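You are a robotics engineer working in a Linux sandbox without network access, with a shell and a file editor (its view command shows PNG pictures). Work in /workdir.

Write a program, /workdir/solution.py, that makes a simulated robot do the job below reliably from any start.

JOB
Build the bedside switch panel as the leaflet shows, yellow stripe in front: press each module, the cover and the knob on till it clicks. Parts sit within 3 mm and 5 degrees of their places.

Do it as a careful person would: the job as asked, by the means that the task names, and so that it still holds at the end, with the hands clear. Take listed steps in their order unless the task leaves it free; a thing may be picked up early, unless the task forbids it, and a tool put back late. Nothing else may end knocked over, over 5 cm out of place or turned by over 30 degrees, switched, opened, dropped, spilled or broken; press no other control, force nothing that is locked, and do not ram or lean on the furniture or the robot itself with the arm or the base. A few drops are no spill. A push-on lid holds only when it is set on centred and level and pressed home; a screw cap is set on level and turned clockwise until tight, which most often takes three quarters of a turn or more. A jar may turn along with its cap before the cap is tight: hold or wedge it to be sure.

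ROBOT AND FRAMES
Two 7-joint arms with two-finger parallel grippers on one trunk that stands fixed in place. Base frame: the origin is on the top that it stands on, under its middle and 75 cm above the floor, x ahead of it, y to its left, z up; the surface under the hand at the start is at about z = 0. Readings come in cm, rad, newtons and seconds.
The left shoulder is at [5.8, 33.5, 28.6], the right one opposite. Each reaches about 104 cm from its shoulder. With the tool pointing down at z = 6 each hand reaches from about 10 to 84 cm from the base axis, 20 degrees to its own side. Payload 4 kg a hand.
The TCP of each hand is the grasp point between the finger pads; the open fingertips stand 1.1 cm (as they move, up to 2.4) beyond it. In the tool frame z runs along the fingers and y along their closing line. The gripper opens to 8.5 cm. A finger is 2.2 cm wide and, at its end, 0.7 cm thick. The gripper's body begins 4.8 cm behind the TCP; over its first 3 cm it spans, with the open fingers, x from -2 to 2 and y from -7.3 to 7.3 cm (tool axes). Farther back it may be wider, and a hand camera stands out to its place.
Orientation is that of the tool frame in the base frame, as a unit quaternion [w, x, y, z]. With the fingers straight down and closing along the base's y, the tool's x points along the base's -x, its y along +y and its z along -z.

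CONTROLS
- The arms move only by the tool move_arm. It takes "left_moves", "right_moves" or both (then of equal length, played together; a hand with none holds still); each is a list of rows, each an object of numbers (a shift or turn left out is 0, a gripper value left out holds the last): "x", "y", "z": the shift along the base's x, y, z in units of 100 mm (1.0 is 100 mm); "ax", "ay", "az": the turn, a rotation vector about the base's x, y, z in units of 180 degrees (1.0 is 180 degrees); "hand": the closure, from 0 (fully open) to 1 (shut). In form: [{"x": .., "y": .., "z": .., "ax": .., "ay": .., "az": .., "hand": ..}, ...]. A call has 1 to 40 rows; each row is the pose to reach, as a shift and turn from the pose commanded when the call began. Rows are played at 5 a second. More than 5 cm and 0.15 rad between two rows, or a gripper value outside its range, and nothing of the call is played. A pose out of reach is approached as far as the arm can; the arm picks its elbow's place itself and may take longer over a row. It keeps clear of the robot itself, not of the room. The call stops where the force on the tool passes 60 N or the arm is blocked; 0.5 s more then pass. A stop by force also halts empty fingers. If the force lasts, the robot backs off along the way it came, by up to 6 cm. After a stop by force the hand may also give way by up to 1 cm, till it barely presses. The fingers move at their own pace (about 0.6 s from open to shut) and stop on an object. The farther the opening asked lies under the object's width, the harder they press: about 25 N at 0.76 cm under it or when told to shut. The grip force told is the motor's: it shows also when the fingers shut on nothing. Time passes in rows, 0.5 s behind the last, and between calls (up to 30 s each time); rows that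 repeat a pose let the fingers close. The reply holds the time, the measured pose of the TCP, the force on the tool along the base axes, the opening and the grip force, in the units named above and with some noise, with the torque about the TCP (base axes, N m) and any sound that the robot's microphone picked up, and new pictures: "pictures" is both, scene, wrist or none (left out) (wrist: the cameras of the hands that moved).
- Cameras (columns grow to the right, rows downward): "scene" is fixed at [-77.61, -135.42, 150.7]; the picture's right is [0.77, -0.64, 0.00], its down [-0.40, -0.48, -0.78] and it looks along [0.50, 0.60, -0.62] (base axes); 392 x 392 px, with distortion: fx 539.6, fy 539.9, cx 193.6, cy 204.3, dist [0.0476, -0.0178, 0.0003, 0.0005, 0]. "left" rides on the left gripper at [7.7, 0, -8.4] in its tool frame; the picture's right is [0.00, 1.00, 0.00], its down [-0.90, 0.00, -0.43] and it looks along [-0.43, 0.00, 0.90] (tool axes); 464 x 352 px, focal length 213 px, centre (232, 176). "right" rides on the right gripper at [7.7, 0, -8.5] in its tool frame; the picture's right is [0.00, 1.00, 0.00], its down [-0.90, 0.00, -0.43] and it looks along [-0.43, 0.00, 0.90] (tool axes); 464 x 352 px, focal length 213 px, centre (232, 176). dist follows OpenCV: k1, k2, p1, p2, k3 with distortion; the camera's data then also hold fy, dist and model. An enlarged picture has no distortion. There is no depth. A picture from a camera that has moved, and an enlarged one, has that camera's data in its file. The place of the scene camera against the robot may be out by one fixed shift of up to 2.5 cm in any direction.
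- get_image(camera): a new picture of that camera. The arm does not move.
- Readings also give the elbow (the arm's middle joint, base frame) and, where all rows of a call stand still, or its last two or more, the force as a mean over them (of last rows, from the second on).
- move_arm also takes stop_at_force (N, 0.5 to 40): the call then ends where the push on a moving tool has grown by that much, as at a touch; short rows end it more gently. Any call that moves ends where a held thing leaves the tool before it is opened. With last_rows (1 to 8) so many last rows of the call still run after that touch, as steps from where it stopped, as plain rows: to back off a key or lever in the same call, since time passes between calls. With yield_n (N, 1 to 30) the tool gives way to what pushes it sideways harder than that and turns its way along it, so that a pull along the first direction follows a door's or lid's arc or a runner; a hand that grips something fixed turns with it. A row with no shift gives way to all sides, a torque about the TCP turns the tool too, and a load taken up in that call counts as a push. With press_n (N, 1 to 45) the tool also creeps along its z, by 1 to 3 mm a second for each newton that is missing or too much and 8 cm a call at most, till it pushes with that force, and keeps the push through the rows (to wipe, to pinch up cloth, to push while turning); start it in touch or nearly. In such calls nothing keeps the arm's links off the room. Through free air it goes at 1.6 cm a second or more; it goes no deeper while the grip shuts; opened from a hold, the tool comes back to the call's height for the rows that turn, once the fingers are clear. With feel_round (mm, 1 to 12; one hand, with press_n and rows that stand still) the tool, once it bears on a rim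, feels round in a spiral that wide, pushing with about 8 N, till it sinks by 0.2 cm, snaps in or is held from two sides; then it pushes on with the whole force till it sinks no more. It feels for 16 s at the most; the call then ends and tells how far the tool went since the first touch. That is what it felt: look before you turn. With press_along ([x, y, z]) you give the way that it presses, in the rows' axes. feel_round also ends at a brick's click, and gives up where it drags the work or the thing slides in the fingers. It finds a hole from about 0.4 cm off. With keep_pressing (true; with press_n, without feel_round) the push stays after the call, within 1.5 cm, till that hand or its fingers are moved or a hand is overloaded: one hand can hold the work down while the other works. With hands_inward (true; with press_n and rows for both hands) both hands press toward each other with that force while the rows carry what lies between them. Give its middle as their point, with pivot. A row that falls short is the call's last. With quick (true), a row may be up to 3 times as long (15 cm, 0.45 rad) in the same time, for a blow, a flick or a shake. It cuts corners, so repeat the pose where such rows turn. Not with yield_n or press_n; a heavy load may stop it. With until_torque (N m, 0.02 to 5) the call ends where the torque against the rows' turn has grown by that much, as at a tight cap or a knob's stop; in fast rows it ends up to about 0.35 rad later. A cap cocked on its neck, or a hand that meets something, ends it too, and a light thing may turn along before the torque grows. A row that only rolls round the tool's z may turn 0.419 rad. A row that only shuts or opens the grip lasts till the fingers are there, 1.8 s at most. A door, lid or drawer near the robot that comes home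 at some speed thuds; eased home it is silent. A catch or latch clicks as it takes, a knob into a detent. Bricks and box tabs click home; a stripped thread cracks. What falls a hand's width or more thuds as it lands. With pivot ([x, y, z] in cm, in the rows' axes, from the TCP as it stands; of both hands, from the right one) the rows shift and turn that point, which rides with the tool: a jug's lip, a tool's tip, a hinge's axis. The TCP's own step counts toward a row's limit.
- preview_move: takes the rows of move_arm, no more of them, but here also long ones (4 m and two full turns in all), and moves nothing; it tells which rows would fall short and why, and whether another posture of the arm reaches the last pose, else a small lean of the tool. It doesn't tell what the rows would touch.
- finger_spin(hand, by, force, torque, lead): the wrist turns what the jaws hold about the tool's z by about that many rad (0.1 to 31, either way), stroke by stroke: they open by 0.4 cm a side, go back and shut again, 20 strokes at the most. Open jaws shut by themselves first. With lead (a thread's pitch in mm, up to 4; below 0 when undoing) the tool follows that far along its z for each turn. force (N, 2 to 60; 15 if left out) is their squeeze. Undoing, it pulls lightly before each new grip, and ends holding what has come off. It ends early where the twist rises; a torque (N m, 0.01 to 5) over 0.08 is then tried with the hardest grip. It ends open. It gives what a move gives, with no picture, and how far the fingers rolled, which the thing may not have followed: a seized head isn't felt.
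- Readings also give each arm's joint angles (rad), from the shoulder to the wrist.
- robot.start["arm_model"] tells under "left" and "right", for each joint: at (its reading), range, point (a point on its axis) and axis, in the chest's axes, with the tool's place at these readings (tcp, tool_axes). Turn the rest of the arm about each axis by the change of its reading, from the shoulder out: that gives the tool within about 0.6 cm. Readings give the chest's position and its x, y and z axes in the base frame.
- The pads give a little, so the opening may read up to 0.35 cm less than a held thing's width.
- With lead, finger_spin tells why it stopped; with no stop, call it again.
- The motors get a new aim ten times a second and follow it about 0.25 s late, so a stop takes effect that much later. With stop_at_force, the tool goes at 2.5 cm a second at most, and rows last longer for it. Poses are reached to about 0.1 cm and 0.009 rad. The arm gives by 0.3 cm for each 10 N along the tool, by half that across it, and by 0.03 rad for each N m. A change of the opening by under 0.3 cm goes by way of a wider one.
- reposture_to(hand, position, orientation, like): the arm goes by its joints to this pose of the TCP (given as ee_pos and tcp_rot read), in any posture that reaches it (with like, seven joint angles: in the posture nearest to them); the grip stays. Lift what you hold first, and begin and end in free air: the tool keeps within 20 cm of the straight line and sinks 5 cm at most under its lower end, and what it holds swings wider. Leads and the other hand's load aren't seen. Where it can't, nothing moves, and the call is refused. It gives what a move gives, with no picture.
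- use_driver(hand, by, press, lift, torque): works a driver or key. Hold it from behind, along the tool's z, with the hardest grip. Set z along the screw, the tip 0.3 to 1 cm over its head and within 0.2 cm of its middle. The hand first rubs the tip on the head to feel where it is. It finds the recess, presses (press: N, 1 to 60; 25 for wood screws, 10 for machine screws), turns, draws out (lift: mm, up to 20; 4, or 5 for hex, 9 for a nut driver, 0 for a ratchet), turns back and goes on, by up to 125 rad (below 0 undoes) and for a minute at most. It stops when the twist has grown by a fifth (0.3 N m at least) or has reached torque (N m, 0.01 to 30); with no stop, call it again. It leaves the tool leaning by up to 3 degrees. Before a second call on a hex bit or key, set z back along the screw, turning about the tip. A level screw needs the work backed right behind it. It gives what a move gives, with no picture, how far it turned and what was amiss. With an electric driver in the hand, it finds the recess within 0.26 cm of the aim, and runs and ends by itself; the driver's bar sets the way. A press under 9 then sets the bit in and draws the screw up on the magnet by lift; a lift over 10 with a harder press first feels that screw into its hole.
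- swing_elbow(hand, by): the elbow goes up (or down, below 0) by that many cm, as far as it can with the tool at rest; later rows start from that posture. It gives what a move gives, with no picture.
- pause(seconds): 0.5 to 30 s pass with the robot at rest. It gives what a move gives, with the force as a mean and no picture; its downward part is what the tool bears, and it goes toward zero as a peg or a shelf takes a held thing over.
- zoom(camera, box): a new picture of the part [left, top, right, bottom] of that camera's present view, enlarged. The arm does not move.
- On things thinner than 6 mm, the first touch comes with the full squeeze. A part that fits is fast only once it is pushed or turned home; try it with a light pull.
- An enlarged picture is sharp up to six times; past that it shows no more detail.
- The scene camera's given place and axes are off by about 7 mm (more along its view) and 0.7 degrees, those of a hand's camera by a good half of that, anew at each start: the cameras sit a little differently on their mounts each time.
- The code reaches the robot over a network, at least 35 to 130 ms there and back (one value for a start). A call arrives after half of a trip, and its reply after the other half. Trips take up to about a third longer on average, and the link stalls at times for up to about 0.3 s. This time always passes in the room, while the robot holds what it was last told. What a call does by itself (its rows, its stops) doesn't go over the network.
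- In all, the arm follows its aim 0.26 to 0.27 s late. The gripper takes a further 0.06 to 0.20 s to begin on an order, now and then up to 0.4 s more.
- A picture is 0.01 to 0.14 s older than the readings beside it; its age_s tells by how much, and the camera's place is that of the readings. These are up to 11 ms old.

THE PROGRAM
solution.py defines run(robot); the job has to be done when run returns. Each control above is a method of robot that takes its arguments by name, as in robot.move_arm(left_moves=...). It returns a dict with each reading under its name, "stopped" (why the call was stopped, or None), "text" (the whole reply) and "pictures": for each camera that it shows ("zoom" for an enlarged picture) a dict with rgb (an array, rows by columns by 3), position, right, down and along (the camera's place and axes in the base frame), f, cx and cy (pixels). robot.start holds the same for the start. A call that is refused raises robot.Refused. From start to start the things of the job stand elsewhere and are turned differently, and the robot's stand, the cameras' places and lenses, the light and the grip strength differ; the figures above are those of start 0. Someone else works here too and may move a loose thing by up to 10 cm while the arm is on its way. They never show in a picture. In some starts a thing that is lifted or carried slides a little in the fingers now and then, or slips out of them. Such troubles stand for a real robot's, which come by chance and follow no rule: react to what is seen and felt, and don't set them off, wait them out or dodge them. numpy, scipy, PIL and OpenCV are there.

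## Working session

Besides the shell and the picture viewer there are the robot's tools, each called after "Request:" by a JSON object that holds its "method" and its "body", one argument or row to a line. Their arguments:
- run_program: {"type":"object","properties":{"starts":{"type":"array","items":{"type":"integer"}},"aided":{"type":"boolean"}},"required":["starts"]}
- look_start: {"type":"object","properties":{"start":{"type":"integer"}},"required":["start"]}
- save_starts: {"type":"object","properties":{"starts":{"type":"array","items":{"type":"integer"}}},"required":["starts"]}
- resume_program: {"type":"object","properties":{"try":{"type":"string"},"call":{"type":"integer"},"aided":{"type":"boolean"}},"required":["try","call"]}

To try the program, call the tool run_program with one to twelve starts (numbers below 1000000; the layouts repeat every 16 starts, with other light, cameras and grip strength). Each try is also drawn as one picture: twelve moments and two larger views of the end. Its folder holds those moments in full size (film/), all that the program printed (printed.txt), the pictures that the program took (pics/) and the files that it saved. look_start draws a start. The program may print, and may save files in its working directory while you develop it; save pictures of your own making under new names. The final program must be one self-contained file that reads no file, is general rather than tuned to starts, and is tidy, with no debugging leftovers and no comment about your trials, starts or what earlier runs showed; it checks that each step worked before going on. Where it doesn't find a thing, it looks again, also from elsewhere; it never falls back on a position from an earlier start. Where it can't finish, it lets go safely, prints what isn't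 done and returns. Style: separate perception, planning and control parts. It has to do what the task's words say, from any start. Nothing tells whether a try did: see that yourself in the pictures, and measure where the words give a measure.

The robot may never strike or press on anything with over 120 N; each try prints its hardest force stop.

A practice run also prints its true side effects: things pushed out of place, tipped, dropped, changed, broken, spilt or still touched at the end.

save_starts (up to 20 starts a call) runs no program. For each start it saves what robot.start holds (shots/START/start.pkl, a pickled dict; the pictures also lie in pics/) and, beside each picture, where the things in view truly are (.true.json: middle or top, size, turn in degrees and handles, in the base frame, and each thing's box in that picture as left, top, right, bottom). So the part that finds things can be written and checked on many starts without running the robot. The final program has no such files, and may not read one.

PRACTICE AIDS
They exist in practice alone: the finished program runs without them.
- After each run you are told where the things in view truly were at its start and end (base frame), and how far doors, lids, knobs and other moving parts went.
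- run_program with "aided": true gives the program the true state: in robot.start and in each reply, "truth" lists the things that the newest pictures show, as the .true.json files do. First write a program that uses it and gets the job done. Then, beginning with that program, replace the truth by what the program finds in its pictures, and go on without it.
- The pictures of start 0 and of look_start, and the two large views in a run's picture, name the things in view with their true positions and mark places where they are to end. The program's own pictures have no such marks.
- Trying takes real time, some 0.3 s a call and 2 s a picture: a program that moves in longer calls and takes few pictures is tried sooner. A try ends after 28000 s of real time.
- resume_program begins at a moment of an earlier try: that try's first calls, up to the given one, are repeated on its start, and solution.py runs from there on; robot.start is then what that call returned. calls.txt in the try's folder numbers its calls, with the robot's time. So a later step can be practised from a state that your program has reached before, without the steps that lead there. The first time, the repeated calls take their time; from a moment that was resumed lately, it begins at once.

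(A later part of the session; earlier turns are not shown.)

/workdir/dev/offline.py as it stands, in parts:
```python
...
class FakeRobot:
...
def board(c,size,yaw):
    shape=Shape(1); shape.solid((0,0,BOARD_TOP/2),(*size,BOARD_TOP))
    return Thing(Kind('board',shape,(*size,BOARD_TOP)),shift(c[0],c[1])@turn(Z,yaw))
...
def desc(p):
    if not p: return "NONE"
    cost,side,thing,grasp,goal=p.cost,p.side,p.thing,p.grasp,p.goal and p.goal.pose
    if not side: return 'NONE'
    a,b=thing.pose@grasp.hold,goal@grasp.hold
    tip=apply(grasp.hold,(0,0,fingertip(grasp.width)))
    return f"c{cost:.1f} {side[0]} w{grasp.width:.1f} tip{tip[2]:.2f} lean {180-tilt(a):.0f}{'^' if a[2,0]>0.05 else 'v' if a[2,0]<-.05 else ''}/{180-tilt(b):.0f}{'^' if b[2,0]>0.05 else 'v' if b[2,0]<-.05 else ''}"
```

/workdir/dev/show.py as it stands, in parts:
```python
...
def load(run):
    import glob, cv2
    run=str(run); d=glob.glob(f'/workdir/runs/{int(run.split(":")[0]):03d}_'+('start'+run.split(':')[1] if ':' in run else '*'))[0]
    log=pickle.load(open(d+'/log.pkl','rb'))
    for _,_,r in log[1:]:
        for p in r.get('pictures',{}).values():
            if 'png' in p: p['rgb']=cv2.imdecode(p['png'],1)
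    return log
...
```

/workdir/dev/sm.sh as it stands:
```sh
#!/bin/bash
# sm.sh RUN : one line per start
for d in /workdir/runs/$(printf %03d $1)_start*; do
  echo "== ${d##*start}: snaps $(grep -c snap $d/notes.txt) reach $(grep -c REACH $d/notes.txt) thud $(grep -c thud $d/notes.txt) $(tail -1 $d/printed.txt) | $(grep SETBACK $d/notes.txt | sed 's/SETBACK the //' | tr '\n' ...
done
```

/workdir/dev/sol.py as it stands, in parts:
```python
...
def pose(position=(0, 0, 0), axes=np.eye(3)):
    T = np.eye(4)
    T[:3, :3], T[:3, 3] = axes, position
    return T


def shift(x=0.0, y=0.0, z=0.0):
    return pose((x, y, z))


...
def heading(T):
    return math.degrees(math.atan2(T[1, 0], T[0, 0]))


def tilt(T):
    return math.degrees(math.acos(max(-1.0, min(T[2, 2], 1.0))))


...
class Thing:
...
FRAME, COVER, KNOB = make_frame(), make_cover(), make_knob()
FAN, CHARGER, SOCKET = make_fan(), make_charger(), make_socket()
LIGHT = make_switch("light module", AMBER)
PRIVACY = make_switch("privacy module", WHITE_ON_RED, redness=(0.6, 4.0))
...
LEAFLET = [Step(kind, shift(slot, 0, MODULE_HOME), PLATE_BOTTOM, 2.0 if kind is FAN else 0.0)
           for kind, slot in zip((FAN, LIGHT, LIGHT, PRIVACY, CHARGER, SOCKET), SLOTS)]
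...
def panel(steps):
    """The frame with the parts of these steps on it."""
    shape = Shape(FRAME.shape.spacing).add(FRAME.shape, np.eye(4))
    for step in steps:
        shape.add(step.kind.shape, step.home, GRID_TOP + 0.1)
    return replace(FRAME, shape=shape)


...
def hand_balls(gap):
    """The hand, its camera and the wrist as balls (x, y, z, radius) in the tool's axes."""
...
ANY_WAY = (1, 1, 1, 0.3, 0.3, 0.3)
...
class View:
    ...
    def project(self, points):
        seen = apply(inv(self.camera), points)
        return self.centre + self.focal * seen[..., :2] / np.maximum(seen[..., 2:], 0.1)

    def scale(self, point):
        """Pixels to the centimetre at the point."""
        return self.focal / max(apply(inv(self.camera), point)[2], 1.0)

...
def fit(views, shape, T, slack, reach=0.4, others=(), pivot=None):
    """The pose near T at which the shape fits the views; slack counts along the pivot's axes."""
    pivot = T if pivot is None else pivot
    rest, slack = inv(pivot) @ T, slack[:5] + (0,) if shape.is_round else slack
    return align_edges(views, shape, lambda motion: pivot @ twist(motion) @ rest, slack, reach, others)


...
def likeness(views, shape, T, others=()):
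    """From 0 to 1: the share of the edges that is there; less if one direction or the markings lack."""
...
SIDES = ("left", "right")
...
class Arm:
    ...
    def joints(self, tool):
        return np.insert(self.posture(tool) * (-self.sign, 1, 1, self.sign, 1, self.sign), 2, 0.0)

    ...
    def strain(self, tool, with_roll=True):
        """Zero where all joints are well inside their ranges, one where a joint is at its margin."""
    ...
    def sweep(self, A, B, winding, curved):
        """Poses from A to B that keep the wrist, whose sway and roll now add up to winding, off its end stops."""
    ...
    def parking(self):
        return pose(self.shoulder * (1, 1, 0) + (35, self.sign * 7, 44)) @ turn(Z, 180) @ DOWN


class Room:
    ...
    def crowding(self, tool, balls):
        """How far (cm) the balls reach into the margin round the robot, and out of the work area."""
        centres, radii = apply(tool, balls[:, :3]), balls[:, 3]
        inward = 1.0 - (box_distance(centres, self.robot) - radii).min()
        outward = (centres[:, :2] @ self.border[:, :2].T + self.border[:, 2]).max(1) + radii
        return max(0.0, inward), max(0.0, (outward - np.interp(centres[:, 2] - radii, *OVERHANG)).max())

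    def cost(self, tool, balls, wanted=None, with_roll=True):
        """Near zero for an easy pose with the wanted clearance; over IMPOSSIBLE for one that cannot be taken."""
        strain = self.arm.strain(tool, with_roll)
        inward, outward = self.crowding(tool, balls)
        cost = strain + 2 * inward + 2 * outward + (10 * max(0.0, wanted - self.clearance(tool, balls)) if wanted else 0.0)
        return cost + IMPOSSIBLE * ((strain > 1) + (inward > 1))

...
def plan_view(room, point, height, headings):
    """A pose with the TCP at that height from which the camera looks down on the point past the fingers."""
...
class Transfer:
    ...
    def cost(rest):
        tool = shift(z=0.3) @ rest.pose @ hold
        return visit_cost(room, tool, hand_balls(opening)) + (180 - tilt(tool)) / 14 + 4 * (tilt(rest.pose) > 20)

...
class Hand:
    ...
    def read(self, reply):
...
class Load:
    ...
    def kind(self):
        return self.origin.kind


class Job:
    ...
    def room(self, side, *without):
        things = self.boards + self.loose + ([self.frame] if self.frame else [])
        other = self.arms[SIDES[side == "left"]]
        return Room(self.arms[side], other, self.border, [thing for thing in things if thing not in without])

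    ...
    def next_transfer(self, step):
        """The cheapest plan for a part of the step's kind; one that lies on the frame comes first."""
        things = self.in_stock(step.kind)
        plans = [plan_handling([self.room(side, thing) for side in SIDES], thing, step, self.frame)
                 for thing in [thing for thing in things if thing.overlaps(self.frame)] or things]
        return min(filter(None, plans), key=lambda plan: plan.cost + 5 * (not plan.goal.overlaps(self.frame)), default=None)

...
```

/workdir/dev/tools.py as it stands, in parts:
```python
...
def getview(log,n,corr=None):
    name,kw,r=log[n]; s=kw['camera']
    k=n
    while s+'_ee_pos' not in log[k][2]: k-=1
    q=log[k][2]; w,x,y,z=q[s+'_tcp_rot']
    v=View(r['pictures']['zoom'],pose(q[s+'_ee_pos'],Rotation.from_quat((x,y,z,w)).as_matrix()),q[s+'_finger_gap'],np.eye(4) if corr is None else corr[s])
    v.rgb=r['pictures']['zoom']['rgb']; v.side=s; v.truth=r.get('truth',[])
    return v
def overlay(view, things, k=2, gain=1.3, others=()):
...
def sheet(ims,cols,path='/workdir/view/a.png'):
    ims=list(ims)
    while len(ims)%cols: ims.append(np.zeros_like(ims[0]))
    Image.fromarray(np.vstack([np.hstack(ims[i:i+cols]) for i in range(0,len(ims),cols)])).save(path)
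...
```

```bash
cd /workdir/dev; ./sm.sh 18 | cut -c1-110; n=$(grep -n "pick.*knob" ../runs/018_start1012/notes.txt | head -1 | cut -d: -f1); tail -n +$n ../runs/018_start1012/notes.txt | cut -c1-170 | sed 's/  */ /g' | head -90
```

```text
== 1008: snaps 8 reach 0 thud 0 calls 227 pictures 64 cpu 49 | [86] light module is no longer where it was;
== 1009: snaps 8 reach 0 thud 0 calls 239 pictures 74 cpu 64 | [42] fan module slipped out of the fingers;
== 1010: snaps 8 reach 0 thud 0 calls 224 pictures 62 cpu 45 | [72] light module does not go in;
== 1011: snaps 8 reach 0 thud 0 calls 257 pictures 76 cpu 61 | [47] frame did not come along;[153] charger mod
== 1012: snaps 7 reach 0 thud 0 calls 478 pictures 169 cpu 195 | [194] cover does not go in;[216] knob slipped
== 1013: snaps 8 reach 0 thud 0 calls 251 pictures 69 cpu 41 | [156] charger module does not go in;[186] three
== 1014: snaps 8 reach 0 thud 0 calls 216 pictures 64 cpu 46 | [43] fan module is no longer where it was;[203]
== 1015: snaps 8 reach 0 thud 0 calls 221 pictures 62 cpu 41 | 
[208] pick left knob@[ 18.05 -36.91 0.8 ],-90,0,s0.91 g(w=2.60,c=1.8,lean=12)
[211] re knob@[ 17.97 -36.97 0.64],-90,0,s0.91 0.16
[214] re knob@[ 17.97 -36.95 0.73],-90,0,s0.91 0.09
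[216] [20.49, -7.08, 9.23] F=[1.6, 0.5, -0.7] gap=0.03 the held thing left the tool; the commanded 
[216] SETBACK the knob slipped out of the fingers
[224] frame frame@[20.86 -5.82 0. ],-91,0,s0.88
[224] placed knob@[-0.04 0.04 -0.19],0,0,s0.21
[224] look_at_place -> 
[224] search knob
[252] search -> knob@[ 38.35 -18.48 7.14],-92,80,s0.72
[252] pick left knob@[ 38.35 -18.48 7.14],-92,80,s0.72 g(w=2.60,c=0.8,lean=58)
[256] SETBACK the knob is no longer where it was
[256] search knob
[296] search -> knob@[ 20.3 -25.12 1.79],-63,86,s0.65
[296] pick left knob@[ 20.3 -25.12 1.79],-63,86,s0.65 g(w=2.60,c=1.8,lean=90)
[300] re knob@[ 20.24 -25.09 1.97],-62,86,s0.65 0.19
[303] re knob@[ 20.37 -24.99 2.12],-62,87,s0.65 0.15
[304] set_down 
[305] [25.91, -29.08, 7.12] F=[0.4, 1.0, -0.8] gap=0.0 the held thing left the tool; the commanded 
[305] SETBACK the knob slipped out of the fingers
[306] search knob
[334] search -> knob@[ 36.09 -25.66 5.51],86,101,s0.64
[334] SETBACK no way was found to grip the knob
[334] search knob
[358] search -> knob@[ 38.07 -21.69 6.43],-91,81,s0.81
[358] pick left knob@[ 38.07 -21.69 6.43],-91,81,s0.81 g(w=2.60,c=1.4,lean=22)
[362] SETBACK the knob is no longer where it was
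[362] search knob
[362] SETBACK the left arm has no clear way
[362] search knob
[382] search -> knob@[ 36.18 -23.15 5.52],89,101,s0.72
[382] pick left knob@[ 36.18 -23.15 5.52],89,101,s0.72 g(w=2.60,c=0.8,lean=105)
[386] SETBACK the knob is no longer where it was
[386] search knob
[412] search -> knob@[ 38.53 -18.2 2.94],-93,82,s0.68
[412] pick left knob@[ 38.53 -18.2 2.94],-93,82,s0.68 g(w=2.60,c=1.4,lean=22)
[416] SETBACK the knob is no longer where it was
[416] search knob
[416] SETBACK the left arm has no clear way
[416] search knob
[416] SETBACK the left arm has no clear way
[416] search knob
[416] SETBACK the left arm has no clear way
[416] search knob
[416] SETBACK the left arm has no clear way
[416] search knob
[442] search -> knob@[ 37.91 -23.3 5.87],-90,80,s0.76
[442] pick left knob@[ 37.91 -23.3 5.87],-90,80,s0.76 g(w=2.60,c=1.4,lean=22)
[446] SETBACK the knob is no longer where it was
[446] search knob
[471] search -> knob@[ 38.36 -18.46 7.27],-92,80,s0.74
[471] pick left knob@[ 38.36 -18.46 7.27],-92,80,s0.74 g(w=2.60,c=1.4,lean=22)
[475] SETBACK the knob is no longer where it was
```

View /workdir/runs/018_start1012/film.png

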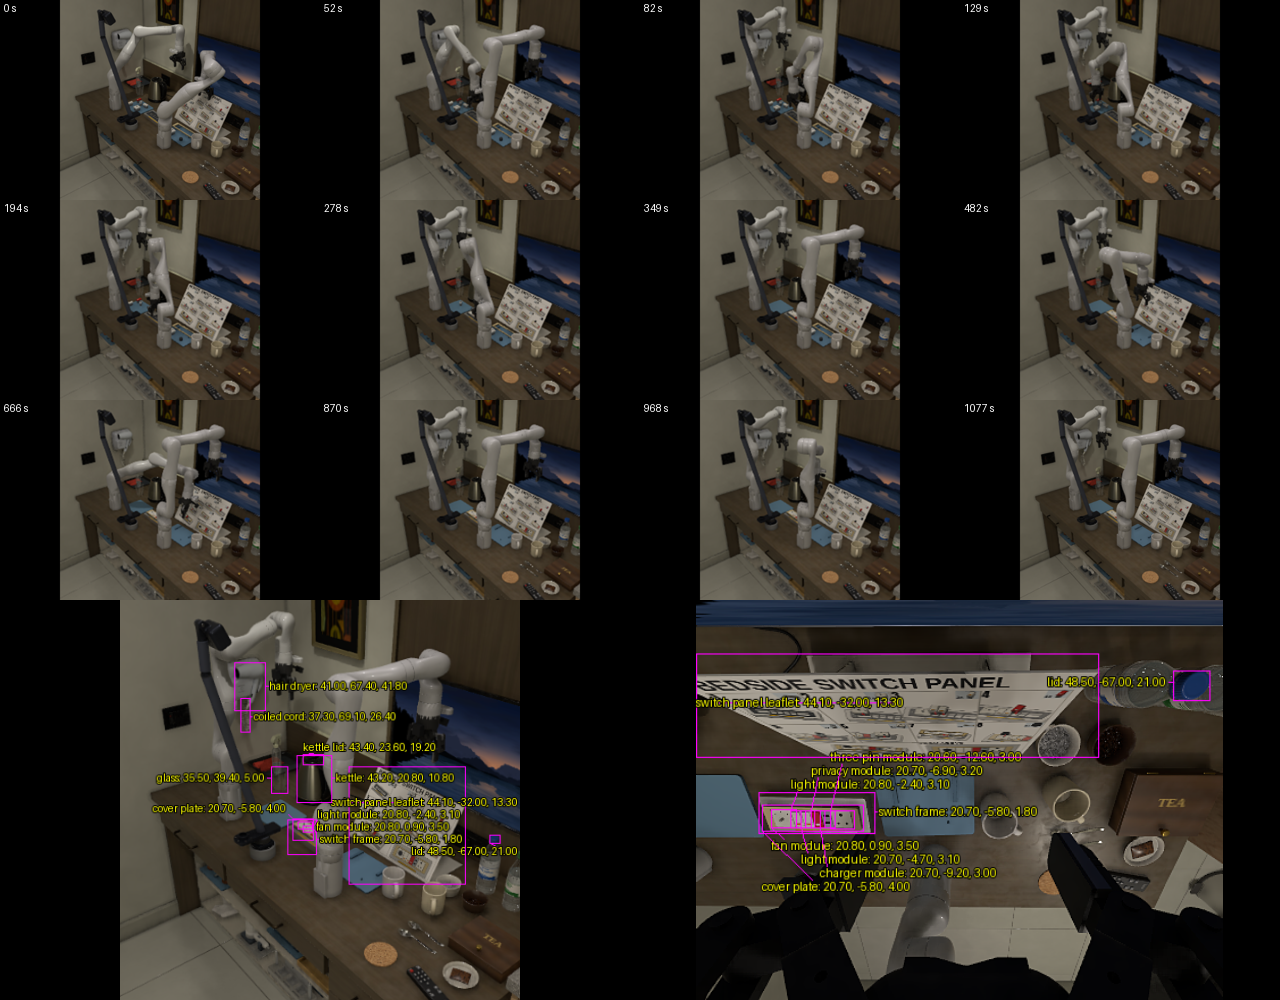

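```bash
cd /workdir/dev; cat tools.py; python3 show.py 18:1012 208 308 | cut -c1-150 | grep -v zoom | sed -n '1,10p;48,75p'
```

```text
import sys; sys.path.insert(0,'/workdir/dev')
from sol import *
import time, show
from PIL import Image
np.set_printoptions(precision=2,suppress=True,linewidth=190)
def getview(log,n,corr=None):
    name,kw,r=log[n]; s=kw['camera']
    k=n
    while s+'_ee_pos' not in log[k][2]: k-=1
    q=log[k][2]; w,x,y,z=q[s+'_tcp_rot']
    v=View(r['pictures']['zoom'],pose(q[s+'_ee_pos'],Rotation.from_quat((x,y,z,w)).as_matrix()),q[s+'_finger_gap'],np.eye(4) if corr is None else corr[s])
    v.rgb=r['pictures']['zoom']['rgb']; v.side=s; v.truth=r.get('truth',[])
    return v
def overlay(view, things, k=2, gain=1.3, others=()):
    im = cv2.resize(np.clip(view.rgb * gain, 0, 255).astype(np.uint8), None, fx=k, fy=k, interpolation=cv2.INTER_CUBIC)
    for t in things:
        shape,T=t.kind.shape,t.pose
        M = match_edges(view, shape, T, 0.08, [o for o in others if o is not t]); idx, m, n, w = M.chosen, M.pixels, M.normal, M.strength
        if not len(idx): continue
        uv = view.project(apply(T, shape.points[idx])); r = abs(((uv - m) * n).sum(1))
        for p, ri, wi in zip(uv, r, w):
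            cv2.circle(im, (int((p[0] * k - .5) * 16), int((p[1] * k - .5) * 16)), 20, (0, 255, 0) if ri < max(1,.05*view.scale(T[:3,3])) and wi > 0.1 else (255, 0, 255), -1, cv2.LINE_AA, 4)
    return im
def sheet(ims,cols,path='/workdir/view/a.png'):
    ims=list(ims)
    while len(ims)%cols: ims.append(np.zeros_like(ims[0]))
    Image.fromarray(np.vstack([np.hstack(ims[i:i+cols]) for i in range(0,len(ims),cols)])).save(path)
KINDS={'fan module':FAN,'light module':LIGHT,'privacy module':PRIVACY,'charger module':CHARGER,'three pin module':SOCKET,'cover plate':COVER,'fan knob':KNOB,'switch frame':FRAME}
HALF={FAN:2.15,LIGHT:1.8,PRIVACY:1.8,CHARGER:1.65,SOCKET:1.65,COVER:.5,KNOB:.8,FRAME:1.75}
def truth(r):
    out=[]
    for t in r if isinstance(r,list) else r.get('truth',[]):
        if t['name'] in KINDS:
            k=KINDS[t['name']]; c=t['centre']; z=c[2]-HALF[k]
            for lv in (0,.8,1.6):
                if abs(z-lv)<.07: z=lv
            th=Thing(k,shift(c[0],c[1],z)@turn(Z,t['yaw'])); th.tilt=t['tilt']; th.c=c; out.append(th)
    return out
def corrections(log):
    corr={}
    zs=[n for n,(name,kw,r) in enumerate(log) if name=='zoom']
    F=[t for t in truth(log[zs[1]][2])+truth(log[zs[0]][2]) if t.kind is FRAME][0].pose
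    k=4 if log[zs[5]][1]["camera"]==log[zs[2]][1]["camera"] else 3
    for ns in (zs[2:2+k],zs[2+k:2+2*k]):
        V=[getview(log,n) for n in ns]
        corr[V[0].side],F=calibrate(V,F)
    return corr,F
209 move_ l 24  440.9 [19.09, -33.73, 10.67] F [0.7, -0.3, 0.0] gap 3.62 0.1  
210 move_ l 5  442.5 [18.96, -35.04, 10.69] F [-0.1, 0.0, -0.2] gap 3.62 0.0  
212 move_ l 4  444.0 [18.61, -36.22, 5.93] F [0.8, -0.3, 0.7] gap 3.62 0.1  
213 move_ l 11 {'stop_at_force': 5} 446.8 [18.11, -36.54, 3.59] F [-0.2, -1.2, 0.4] gap 3.62 0.1  
215 move_ l 1  448.1 [18.11, -36.55, 3.59] F [-0.9, 0.2, -0.6] gap 2.57 30.9  
216 move_ l 18  451.3 [20.49, -7.08, 9.23] F [1.6, 0.5, -0.7] gap 0.03 24.9  stopped in row 13 (left hand): the held thing left the tool; the comma
217 move_ l 24  457.4 [20.83, 3.8, 14.98] F [0.8, -1.0, -0.4] gap 8.54 0.0  
218 move_ l 4  458.8 [20.78, 3.78, 14.99] F [-0.2, 0.3, 0.1] gap 8.54 0.2  
221 move_ l 24  464.4 [19.7, -1.5, 15.06] F [0.0, 0.7, 0.6] gap 8.54 0.1  
222 move_ l 5  466.1 [19.67, -1.74, 15.06] F [-0.3, 0.0, 0.0] gap 8.54 0.1  
286 move_ r 10  615.6 [35.76, 11.13, 27.91] F [-0.1, -0.2, 0.0] gap 8.51 0.0  
288 move_ r 13  618.9 [35.42, -10.89, 27.97] F [0.8, 0.7, -0.5] gap 8.51 0.0  
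290 move_ r 12  624.6 [17.89, -14.94, 28.15] F [1.2, 0.1, 0.0] gap 8.51 0.0  
292 move_ r 10  628.0 [22.43, -4.21, 27.94] F [-0.5, 0.1, -0.4] gap 8.51 0.0  
294 move_ r 13  631.3 [22.4, -26.23, 28.02] F [0.2, 0.8, 0.3] gap 8.51 0.0  
295 repos r 0 {'position': [22.4, -26.23, 28.02], 'orientation': [0.0, 1.0, 0.0, 0.0], 'like': [0.39149609585622425, -0.2914344469558673, 0.0, 2.18342
297 move_ r 15  645.2 [41.1, -40.17, 43.92] F [-0.2, -0.3, 0.7] gap 8.51 0.0  
298 move_ l 24  651.2 [19.69, -23.69, 10.92] F [-1.3, -0.5, 0.6] gap 3.63 0.1  
299 move_ l 4  652.6 [19.69, -23.69, 10.91] F [-0.8, -0.7, 0.9] gap 3.63 0.0  
301 move_ l 4  654.2 [19.45, -24.46, 6.79] F [0.0, -0.2, -0.7] gap 3.63 0.1  
302 move_ l 11 {'stop_at_force': 5} 657.0 [19.65, -25.18, 4.11] F [0.5, 0.0, 0.3] gap 3.63 0.1  
304 move_ l 1  658.3 [19.65, -25.18, 4.13] F [0.2, -0.2, 0.6] gap 2.55 30.5  
305 move_ l 21  663.5 [25.91, -29.08, 7.12] F [0.4, 1.0, -0.8] gap 0.0 22.6  stopped in row 21 (left hand): the held thing left the tool; the comma
306 move_ l 7  665.5 [27.3, -29.02, 14.03] F [-0.6, 0.2, -0.8] gap 0.0 22.5  
307 move_ l 16  670.1 [23.27, -27.99, 27.91] F [0.5, 0.9, 0.2] gap 8.5 0.1  
308 repos l 0 {'position': [23.27, -27.99, 27.91], 'orientation': [0.000999999500000375, 0.999999500000375, 0.0, 0.0], 'like': [1.2945923766466867, 0.
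```

```bash
cd /workdir/dev; export OMP_NUM_THREADS=1; python3 - <<'E'
from tools import *
log=show.load('18:1012')
zs=[n for n,(name,kw,r) in enumerate(log) if name=='zoom' and n>208]
print(zs[:60])
def im(n):
    v=getview(log,n); a=np.clip(v.rgb*1.4,0,255).astype(np.uint8); cv2.putText(a,f'{n} {v.side[0]} {v.tool[:2,3].round()}',(5,18),0,0.6,(255,255,0),2); return cv2.resize(a,None,fx=.75,fy=.75,interpolation=cv2.INTER_AREA)
sel=[n for n in zs if n in(214,300,303) or 225<=n<=233 or 290<=n<=296 or 306<=n<=322]
print(sel)
sheet([im(n) for n in sel[:16]],4)
E
```

```text
[211, 214, 219, 220, 223, 224, 226, 230, 233, 235, 238, 241, 243, 246, 248, 250, 252, 256, 260, 263, 265, 268, 270, 272, 274, 276, 278, 280, 282, 285, 287, 289, 291, 293, 296, 300, 303, 309, 314, 316, 318, 320, 323, 325, 328, 330, 332, 334, 336, 339, 341, 343, 345, 347, 349, 351, 353, 356, 358, 362]
[214, 226, 230, 233, 291, 293, 296, 300, 303, 309, 314, 316, 318, 320]
```

View /workdir/view/a.png

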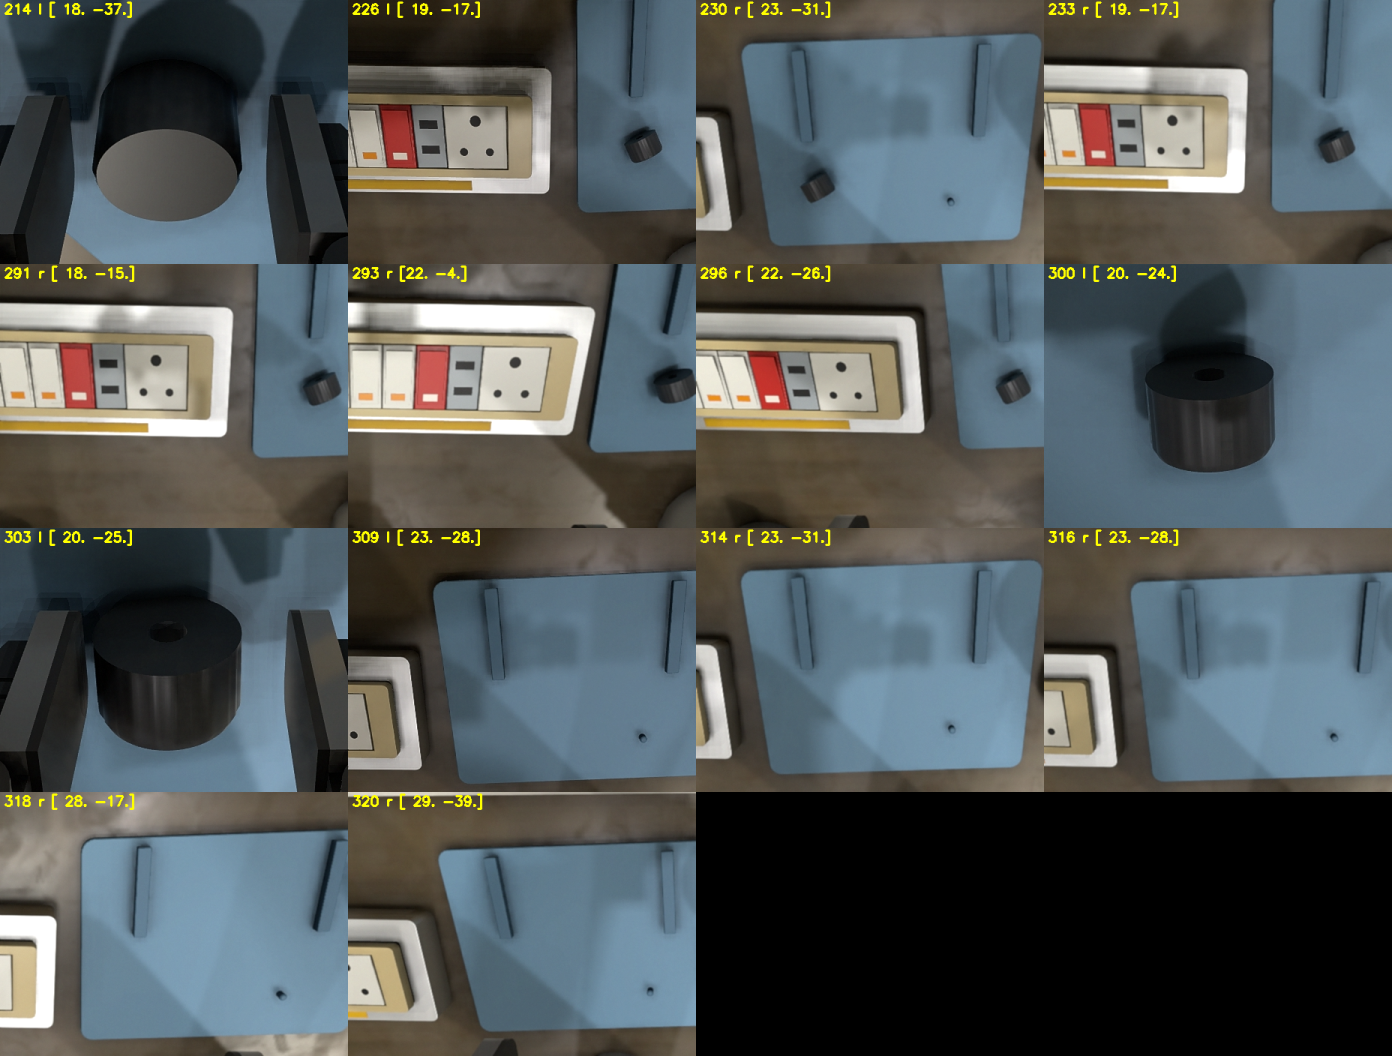

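```bash
cd /workdir/dev; ls; cat > tail_where.py <<'E'
def run(robot):
    job = Job(robot)
    def tell(r): print([(t['centre'], t['yaw'], t['tilt']) for t in r.get('truth', []) if 'knob' in t['name']])
    tell(robot.start)
    for c in ('scene', 'left', 'right'): tell(robot.get_image(camera=c))
E
grep -n "start" ../runs/018_start1012/calls.txt | head -3; sed -n '305,309p' ../runs/018_start1012/calls.txt | cut -c1-150; cat > ../solution.py <<'E'
def run(robot):
    def tell(r): print([(t['centre'], t['yaw'], t['tilt']) for t in r.get('truth', []) if 'knob' in t['name']])
    tell(robot.start)
    for c in ('scene', 'left', 'right'): tell(robot.get_image(camera=c))
    robot.move_arm(left_moves=[{'z':.04*k,'x':-.1*k} for k in range(1,11)]+[{'z':.4,'x':-1}]*2)
    tell(robot.get_image(camera='left'))
E
```

```text
base.py
build.py
corr_12_6.pkl
ed.py
eng.py
fitall.py
fitdims.py
fitframe.py
fitmods.py
h1.pkl
h2.pkl
kin.py
mk_held.py
mont.py
mount0L.pkl
mount0Lb.pkl
nt.sh
o1.txt
o2.txt
offline.py
p.out
qs.py
rect.py
show.py
sm.sh
sol.py
sol_old.py
t2.py
t3.py
t_arr.py
t_bias.py
t_close.py
t_dbg.py
t_fall.py
t_find.py
t_held.py
t_plan.py
t_reach.py
t_reg.py
t_slide.py
tail_map.py
tail_rec.py
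tools.py
305 663.5 s move_arm
306 665.5 s move_arm
307 670.1 s move_arm
308 671.7 s reposture_to
309 671.8 s zoom
```

Request:
{"method": "resume_program", "body": {
  "try": "018_start1012",
  "call": 308,
  "aided": true
}}

```text
start 1012: the program ran to its end; ended at 675 s after 5 calls; force stops 0; side effects: none; picture: runs/019_start1012/film.png
truly, at the start (base frame, cm): switch frame middle [20.7, -5.8, 1.8], turned -91.0 degrees; fan module middle [17.0, 17.0, 3.0], turned -90.0 degrees; light module middle [25.1, 15.7, 2.6], turned 12.0 degrees; light module middle [17.0, 27.0, 2.6], turned -90.0 degrees; privacy module middle [26.0, 27.0, 2.6], turned -90.0 degrees; charger module middle [24.5, 22.0, 2.5], turned 137.0 degrees; three pin module middle [17.5, -26.8, 2.5], turned -88.0 degrees; fan knob middle [17.9, -36.8, 1.6], turned -88.0 degrees; cover plate middle [26.7, -31.5, 2.1], turned -88.0 degrees; switch panel leaflet middle [44.1, -32.0, 13.3], turned -89.0 degrees; kettle switch middle [42.8, 13.4, 19.7], turned to 0.0 degrees (shut 0.0, open 14.0); kettle lid middle [43.4, 23.6, 19.2], turned to -0.0 degrees (shut 0.0, open 80.0); spare socket switch middle [59.1, -50.3, 6.4], turned to 0.0 degrees (shut 0.0, open 14.0); kettle middle [43.2, 20.8, 10.8], turned -93.0 degrees; cover board middle [22.2, -31.7, 0.8], turned -88.0 degrees; kettle cord middle [54.2, 10.6, 0.4]
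truly, at the end (base frame, cm): switch frame middle [20.7, -5.8, 1.8], turned -91.0 degrees; fan module middle [20.8, 0.9, 3.5], turned -91.0 degrees; light module middle [20.8, -2.4, 3.1], turned -91.0 degrees; light module middle [20.8, -4.7, 3.1], turned -90.0 degrees; privacy module middle [20.7, -6.9, 3.2], turned -91.0 degrees; charger module middle [20.7, -9.2, 3.0], turned 89.0 degrees; three pin module middle [20.6, -12.6, 3.0], turned -91.0 degrees; fan knob middle [15.2, -21.7, 1.6], turned -77.0 degrees; cover plate middle [20.7, -5.8, 4.0], turned -91.0 degrees; cover board middle [22.2, -31.6, 0.8], turned -88.0 degrees; mug middle [21.0, -49.5, 4.3], turned -125.0 degrees; lid middle [48.5, -67.0, 21.0], turned -80.0 degrees; switch panel leaflet middle [44.1, -32.0, 13.3], turned -89.0 degrees; spare socket switch middle [59.1, -50.3, 6.4], turned to 0.0 degrees (shut 0.0, open 14.0); lid middle [48.0, -78.0, 21.0], turned -110.0 degrees; middle desk drawer middle [7.0, -20.2, -12.2], slid to 0.0 (shut 0.0, open 35.0)
truly, parts that move: kettle switch turns from 0 (shut) to 14 (open) degrees: 0 at the start, 0 to 0 on the way, 0 at the end; kettle lid turns from 0 (shut) to 80 (open) degrees: -0 at the start, -0 to -0 on the way, -0 at the end; spare socket switch turns from 0 (shut) to 14 (open) degrees: 0 at the start, 0 to 0 on the way, 0 at the end; middle desk drawer slides from 0 (shut) to 350 (open) mm: 0 at the start, 0 to 0 on the way, 0 at the end; left desk drawer slides from 0 (shut) to 350 (open) mm: 0 at the start, 0 to 0 on the way, 0 at the end
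[([15.2, -21.7, 1.6], -77.0, 180)]
[]
[([15.2, -21.7, 1.6], -77.0, 180)]
[([15.2, -21.7, 1.6], -77.0, 180)]
[([15.2, -21.7, 1.6], -77.0, 180)]
```

```bash
cd /workdir/dev; export OMP_NUM_THREADS=1; python3 - <<'E'
from tools import *
log=show.load('18:1012')
zs=[n for n,(name,kw,r) in enumerate(log) if name=='zoom' and n>320]
def im(n):
    v=getview(log,n); a=np.clip(v.rgb*1.6,0,255).astype(np.uint8); cv2.putText(a,f'{n} {v.side[0]} {v.tool[:2,3].round()}',(5,22),0,0.8,(255,255,0),2); return cv2.resize(a,None,fx=.6,fy=.6,interpolation=cv2.INTER_AREA)
seen=[];sel=[]
for n in zs:
    v=getview(log,n); p=np.r_[v.tool[:3,3],v.given[:3,2]*0, v.centre/20]
    if all(norm(p-q)>4 for q in seen): seen.append(p); sel.append(n)
print(len(sel))
sheet([im(n) for n in sel[:20]],5)
E
```

```text
19
```

View /workdir/view/a.png

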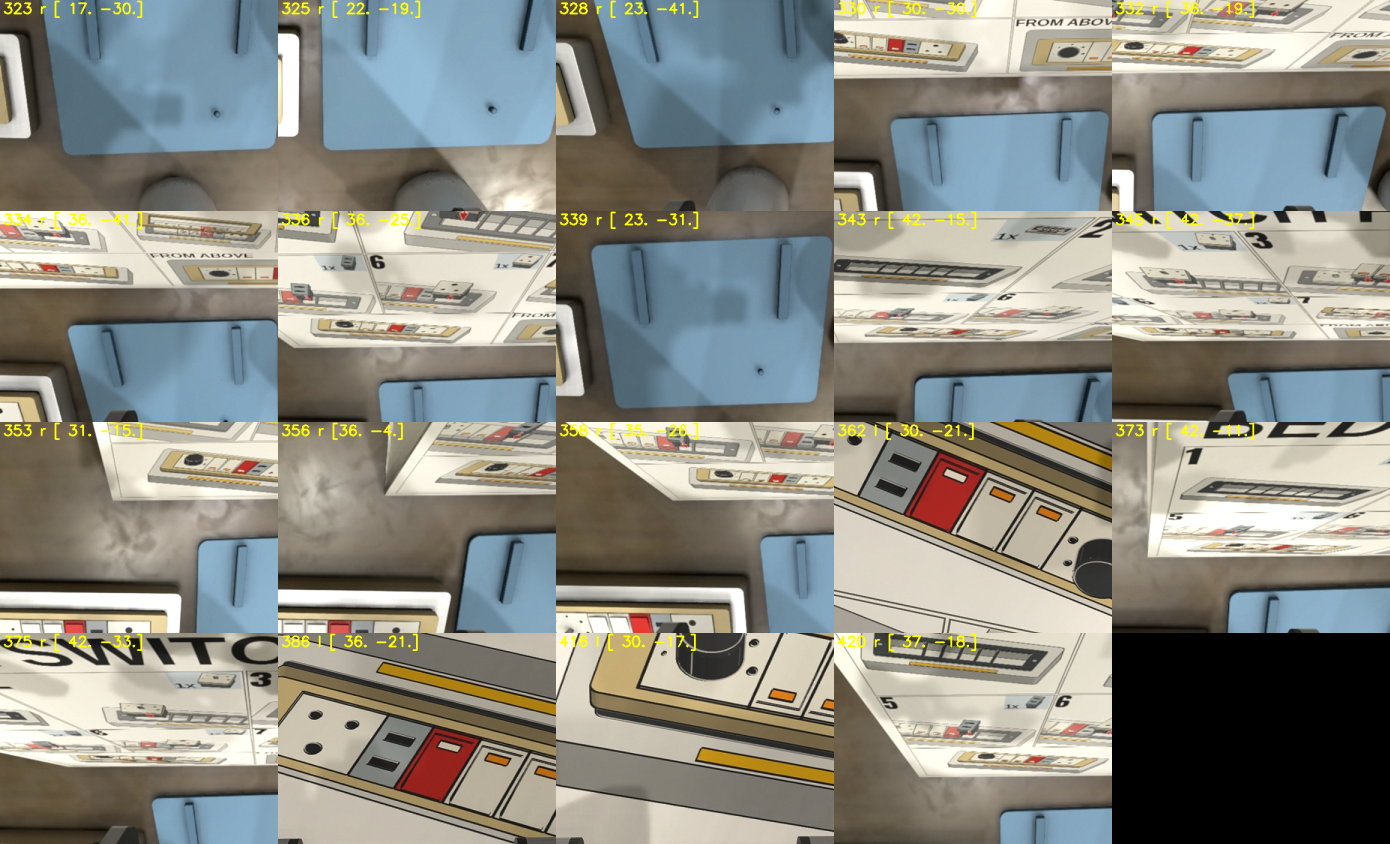

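```bash
cd /workdir/dev; export OMP_NUM_THREADS=1; cat > replay.py <<'E'
"""replay.py RUN:START n1 n2 ... : runs the try's own program against its log and saves the job's state before these calls"""
import sys, glob, pickle, types, numpy as np, show, os
class Stop(BaseException): pass
def state_of(job):
    P=lambda t:(t.kind.name,t.kind.size,t.pose.copy(),t.score)
    return dict(boards=[P(t) for t in job.boards],loose=[P(t) for t in job.loose],frame=job.frame and P(job.frame),done=len(job.done),border=job.border.copy(),
                corr={s:h.correction.copy() for s,h in job.hands.items()},lost_at=job.lost_at,tools={s:h.tool.copy() for s,h in job.hands.items()})
if __name__=='__main__':
    run=sys.argv[1]; ns=sorted(map(int,sys.argv[2:])); log=show.load(run)
    d=glob.glob(f'/workdir/runs/{int(run.split(":")[0]):03d}_start'+run.split(':')[1])[0]
    m=types.ModuleType('old'); sys.modules['old']=m; exec(open(d+'/solution.py').read().split('import pickle, traceback')[0],m.__dict__)
    class R:
        Refused=KeyError; start=log[0][2]; n=0
        def __getattr__(s,name):
            def call(**kw):
                R.n+=1
                if R.n in ns: pickle.dump(state_of(job),open(f'/workdir/dev/states/{run}:{R.n}.pkl','wb'))
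                if R.n>=ns[-1]: raise Stop
                assert log[R.n][0]==name,(R.n,name,log[R.n][0])
                return log[R.n][2]
            return call
    os.makedirs('/workdir/dev/states',exist_ok=True)
    job=m.Job(R())
    try: job.run()
    except Stop: pass
E
cat >> offline.py <<'E'
BYNAME={k.name:k for k in (FAN,LIGHT,PRIVACY,CHARGER,SOCKET,COVER,KNOB)}
def restore(job,st):
    job.done=LEAFLET[:st['done']]
    job.boards=[board(T[:2,3],size[:2],heading(T)) for _,size,T,_ in st['boards']]
    job.loose=[Thing(BYNAME[n],T,s) for n,_,T,s in st['loose']]
    job.frame=Thing(panel(job.done),st['frame'][2],st['frame'][3]); job.border=st['border']; job.lost_at=st['lost_at']
    for s in SIDES: job.hands[s].correction=st['corr'][s]; job.hands[s].tool=st['tools'][s]
    return job
def job_at(run,n,log=None):
    log=log or show.load(run)
    return restore(Job(FakeRobot(log[0][2])),pickle.load(open(f'/workdir/dev/states/{run}:{n}.pkl','rb')))
E
time python3 replay.py 18:1012 233 297 304 364 | tail -3; ls states; python3 - <<'E'
from offline import *
log=show.load('18:1012'); job=job_at('18:1012',297,log); corr={s:job.hands[s].correction for s in SIDES}
k=job.loose[0]; print(k.pose)
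p=job.next_transfer(LEAFLET[7]); print(desc(p),p.goal.pose,tilt(p.goal.pose))
ims=[]
for n in (291,293,296,300,303,214):
    v=getview(log,n,corr); T=k.pose if n!=214 else shift(17.97,-36.95,.8)
    if n>=300 or n==214: T=fit([v],KNOB.shape,T,ANY_WAY,0.4)
    print(n,likeness([v],KNOB.shape,T),v.scale(T[:3,3]))
    im=overlay(v,[Thing(KNOB,T)],4,2.2); c=(v.project(Thing(KNOB,T).centre)*4).astype(int); r=int(v.scale(T[:3,3])*2.2*4)
    im=np.pad(im,((900,900),(900,900),(0,0))); ims.append(cv2.resize(im[c[1]-r+900:c[1]+r+900,c[0]-r+900:c[0]+r+900],(400,400),interpolation=cv2.INTER_AREA))
sheet(ims,3)
E
```

```text
Setback: no way was found to grip the knob.
Setback: the knob is no longer where it was.
Setback: the left arm has no clear way.
18:1012:233.pkl
18:1012:297.pkl
18:1012:304.pkl
18:1012:364.pkl
[[  0.44  -0.02  -0.9   20.3 ]
 [ -0.88   0.19  -0.44 -25.12]
 [  0.18   0.98   0.07   1.79]
 [  0.     0.     0.     1.  ]]
c4.2 l w2.6 tip0.80 lean 11v/11v [[ -0.88   0.19  -0.44  25.87]
 [ -0.44   0.02   0.9  -29.95]
 [  0.18   0.98   0.07   2.01]
 [  0.     0.     0.     1.  ]] 86.15066734674393
291 0.8265306122448979 17.022603394623214
293 0.4857142857142857 17.907521638158045
296 0.46938775510204084 16.251294679808634
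300 0.9081632653061225 65.69493583881219
303 0.7959183673469389 77.49004551817364
214 0.9562682215743442 70.80876480019302
real	1m36.311s
user	1m32.506s
sys	0m3.075s
```

View /workdir/view/a.png

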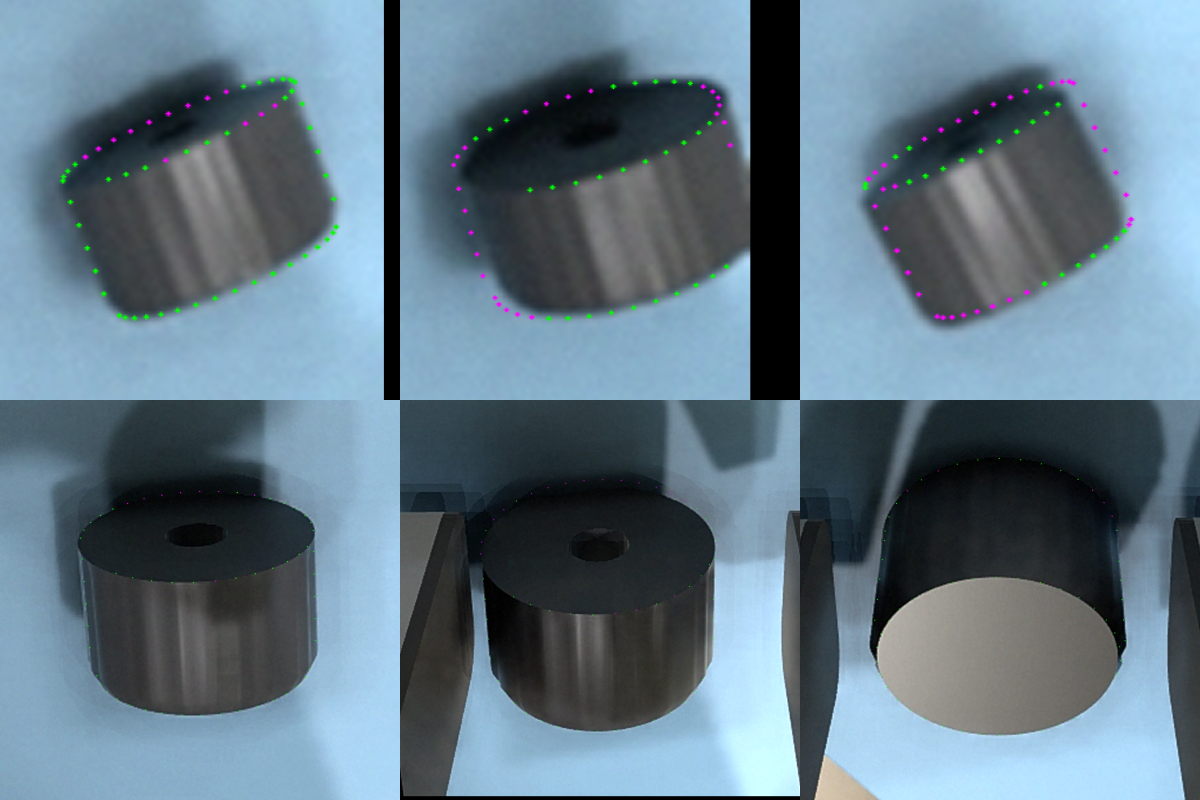

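```bash
cd /workdir/dev; export OMP_NUM_THREADS=1; python3 - <<'E'
from offline import *
log=show.load('18:1012'); job=job_at('18:1012',364,log)
for n in (361,415):
    r=log[n][2]; h=job.hands['left']; h.read(r); arm=job.arms['left']; room=job.room('left')
    print(n,h.tool[:3,3],180-tilt(h.tool),heading(h.tool),h.joints,arm.joints(h.tool),room.cost(h.tool,hand_balls(3.6),.1))
    for goal in (arm.parking(),plan_view(room,np.array([38,-20.]),28,(180,135,225,90,270))[1]):
        for H in (0,5,10,20,30):
          for curved in (0,1):
            A=shift(z=H)@h.tool; B=shift(z=max(0,A[2,3]-goal[2,3]))@goal
            ac=arm.sweep(A,B,h.winding,curved); c=[(round(arm.strain(T,False),1),*np.round(room.crowding(T,hand_balls(8.5)),1)) for T in ac]
            print('  ',goal[:3,3],H,curved,np.max(c,0),np.argmax(c,0),len(c))
E
```

```text
361 [ 29.89 -20.63  11.14] 59.674643597617106 -161.87621106097444 [ 1.52  0.94 -0.16  1.67  1.43  1.18  0.35] [1.62 0.93 0.   1.67 1.35 1.08 0.37] 0.0
   [41. 40. 44.] 0 0 [0. 0. 0.] [0 0 0] 30
   [41. 40. 44.] 0 1 [0.  0.  5.1] [0 0 7] 30
   [41. 40. 44.] 5 0 [0. 0. 0.] [0 0 0] 29
   [41. 40. 44.] 5 1 [0.  0.  2.6] [ 0  0 23] 29
   [41. 40. 44.] 10 0 [0. 0. 0.] [0 0 0] 29
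   [41. 40. 44.] 10 1 [0.  0.  2.4] [ 0  0 22] 29
   [41. 40. 44.] 20 0 [0. 0. 0.] [0 0 0] 28
   [41. 40. 44.] 20 1 [0.  0.  2.1] [ 0  0 22] 28
   [41. 40. 44.] 30 0 [0.1 0.  0. ] [11  0  0] 27
   [41. 40. 44.] 30 1 [0.  0.  1.9] [ 0  0 22] 27
   [ 37.6 -20.   28. ] 0 0 [0.3 6.1 0. ] [22  9  0] 29
   [ 37.6 -20.   28. ] 0 1 [0.3 6.2 0. ] [22  9  0] 29
   [ 37.6 -20.   28. ] 5 0 [0.3 5.4 0. ] [22  9  0] 29
   [ 37.6 -20.   28. ] 5 1 [0.3 5.5 0. ] [22  9  0] 29
   [ 37.6 -20.   28. ] 10 0 [0.3 4.6 0. ] [21  8  0] 28
   [ 37.6 -20.   28. ] 10 1 [0.3 4.7 0. ] [21  8  0] 28
   [ 37.6 -20.   28. ] 20 0 [0.7 3.6 0. ] [22  8  0] 28
   [ 37.6 -20.   28. ] 20 1 [0.7 3.7 0. ] [22  8  0] 28
   [ 37.6 -20.   28. ] 30 0 [2.7 3.1 0. ] [18  9  0] 30
   [ 37.6 -20.   28. ] 30 1 [2.7 3.2 0. ] [18  9  0] 30
415 [ 30.32 -17.41   7.77] 60.628319885107246 6.296289121844766 [ 1.78  1.    0.24  1.74  1.25  0.92 -2.72] [ 1.62  0.99  0.    1.74  1.39  1.09 -2.77] 0.728965122779776
   [41. 40. 44.] 0 0 [0. 0. 0.] [0 0 0] 20
   [41. 40. 44.] 0 1 [0.  0.  8.8] [0 0 9] 24
   [41. 40. 44.] 5 0 [0. 0. 0.] [0 0 0] 20
   [41. 40. 44.] 5 1 [0.  0.  5.9] [0 0 7] 24
   [41. 40. 44.] 10 0 [0. 0. 0.] [0 0 0] 20
   [41. 40. 44.] 10 1 [0.  0.  2.5] [ 0  0 16] 23
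   [41. 40. 44.] 20 0 [0. 0. 0.] [0 0 0] 19
   [41. 40. 44.] 20 1 [0.  0.  2.2] [ 0  0 17] 23
   [41. 40. 44.] 30 0 [0. 0. 0.] [0 0 0] 18
   [41. 40. 44.] 30 1 [0. 0. 2.] [ 0  0 16] 22
   [ 37.6 -20.   28. ] 0 0 [0.3 5.3 0. ] [12  5  0] 16
   [ 37.6 -20.   28. ] 0 1 [0.3 5.4 0. ] [12  5  0] 16
   [ 37.6 -20.   28. ] 5 0 [0.3 4.9 0. ] [12  4  0] 15
   [ 37.6 -20.   28. ] 5 1 [0.3 5.  0. ] [12  4  0] 15
   [ 37.6 -20.   28. ] 10 0 [0.3 4.2 0. ] [11  4  0] 14
   [ 37.6 -20.   28. ] 10 1 [0.3 4.3 0. ] [11  4  0] 14
   [ 37.6 -20.   28. ] 20 0 [0.3 2.7 0. ] [9 3 0] 12
   [ 37.6 -20.   28. ] 20 1 [0.3 2.8 0. ] [9 3 0] 12
   [ 37.6 -20.   28. ] 30 0 [2.7 2.5 0. ] [10  3  0] 12
   [ 37.6 -20.   28. ] 30 1 [2.7 2.6 0. ] [10  3  0] 12
```

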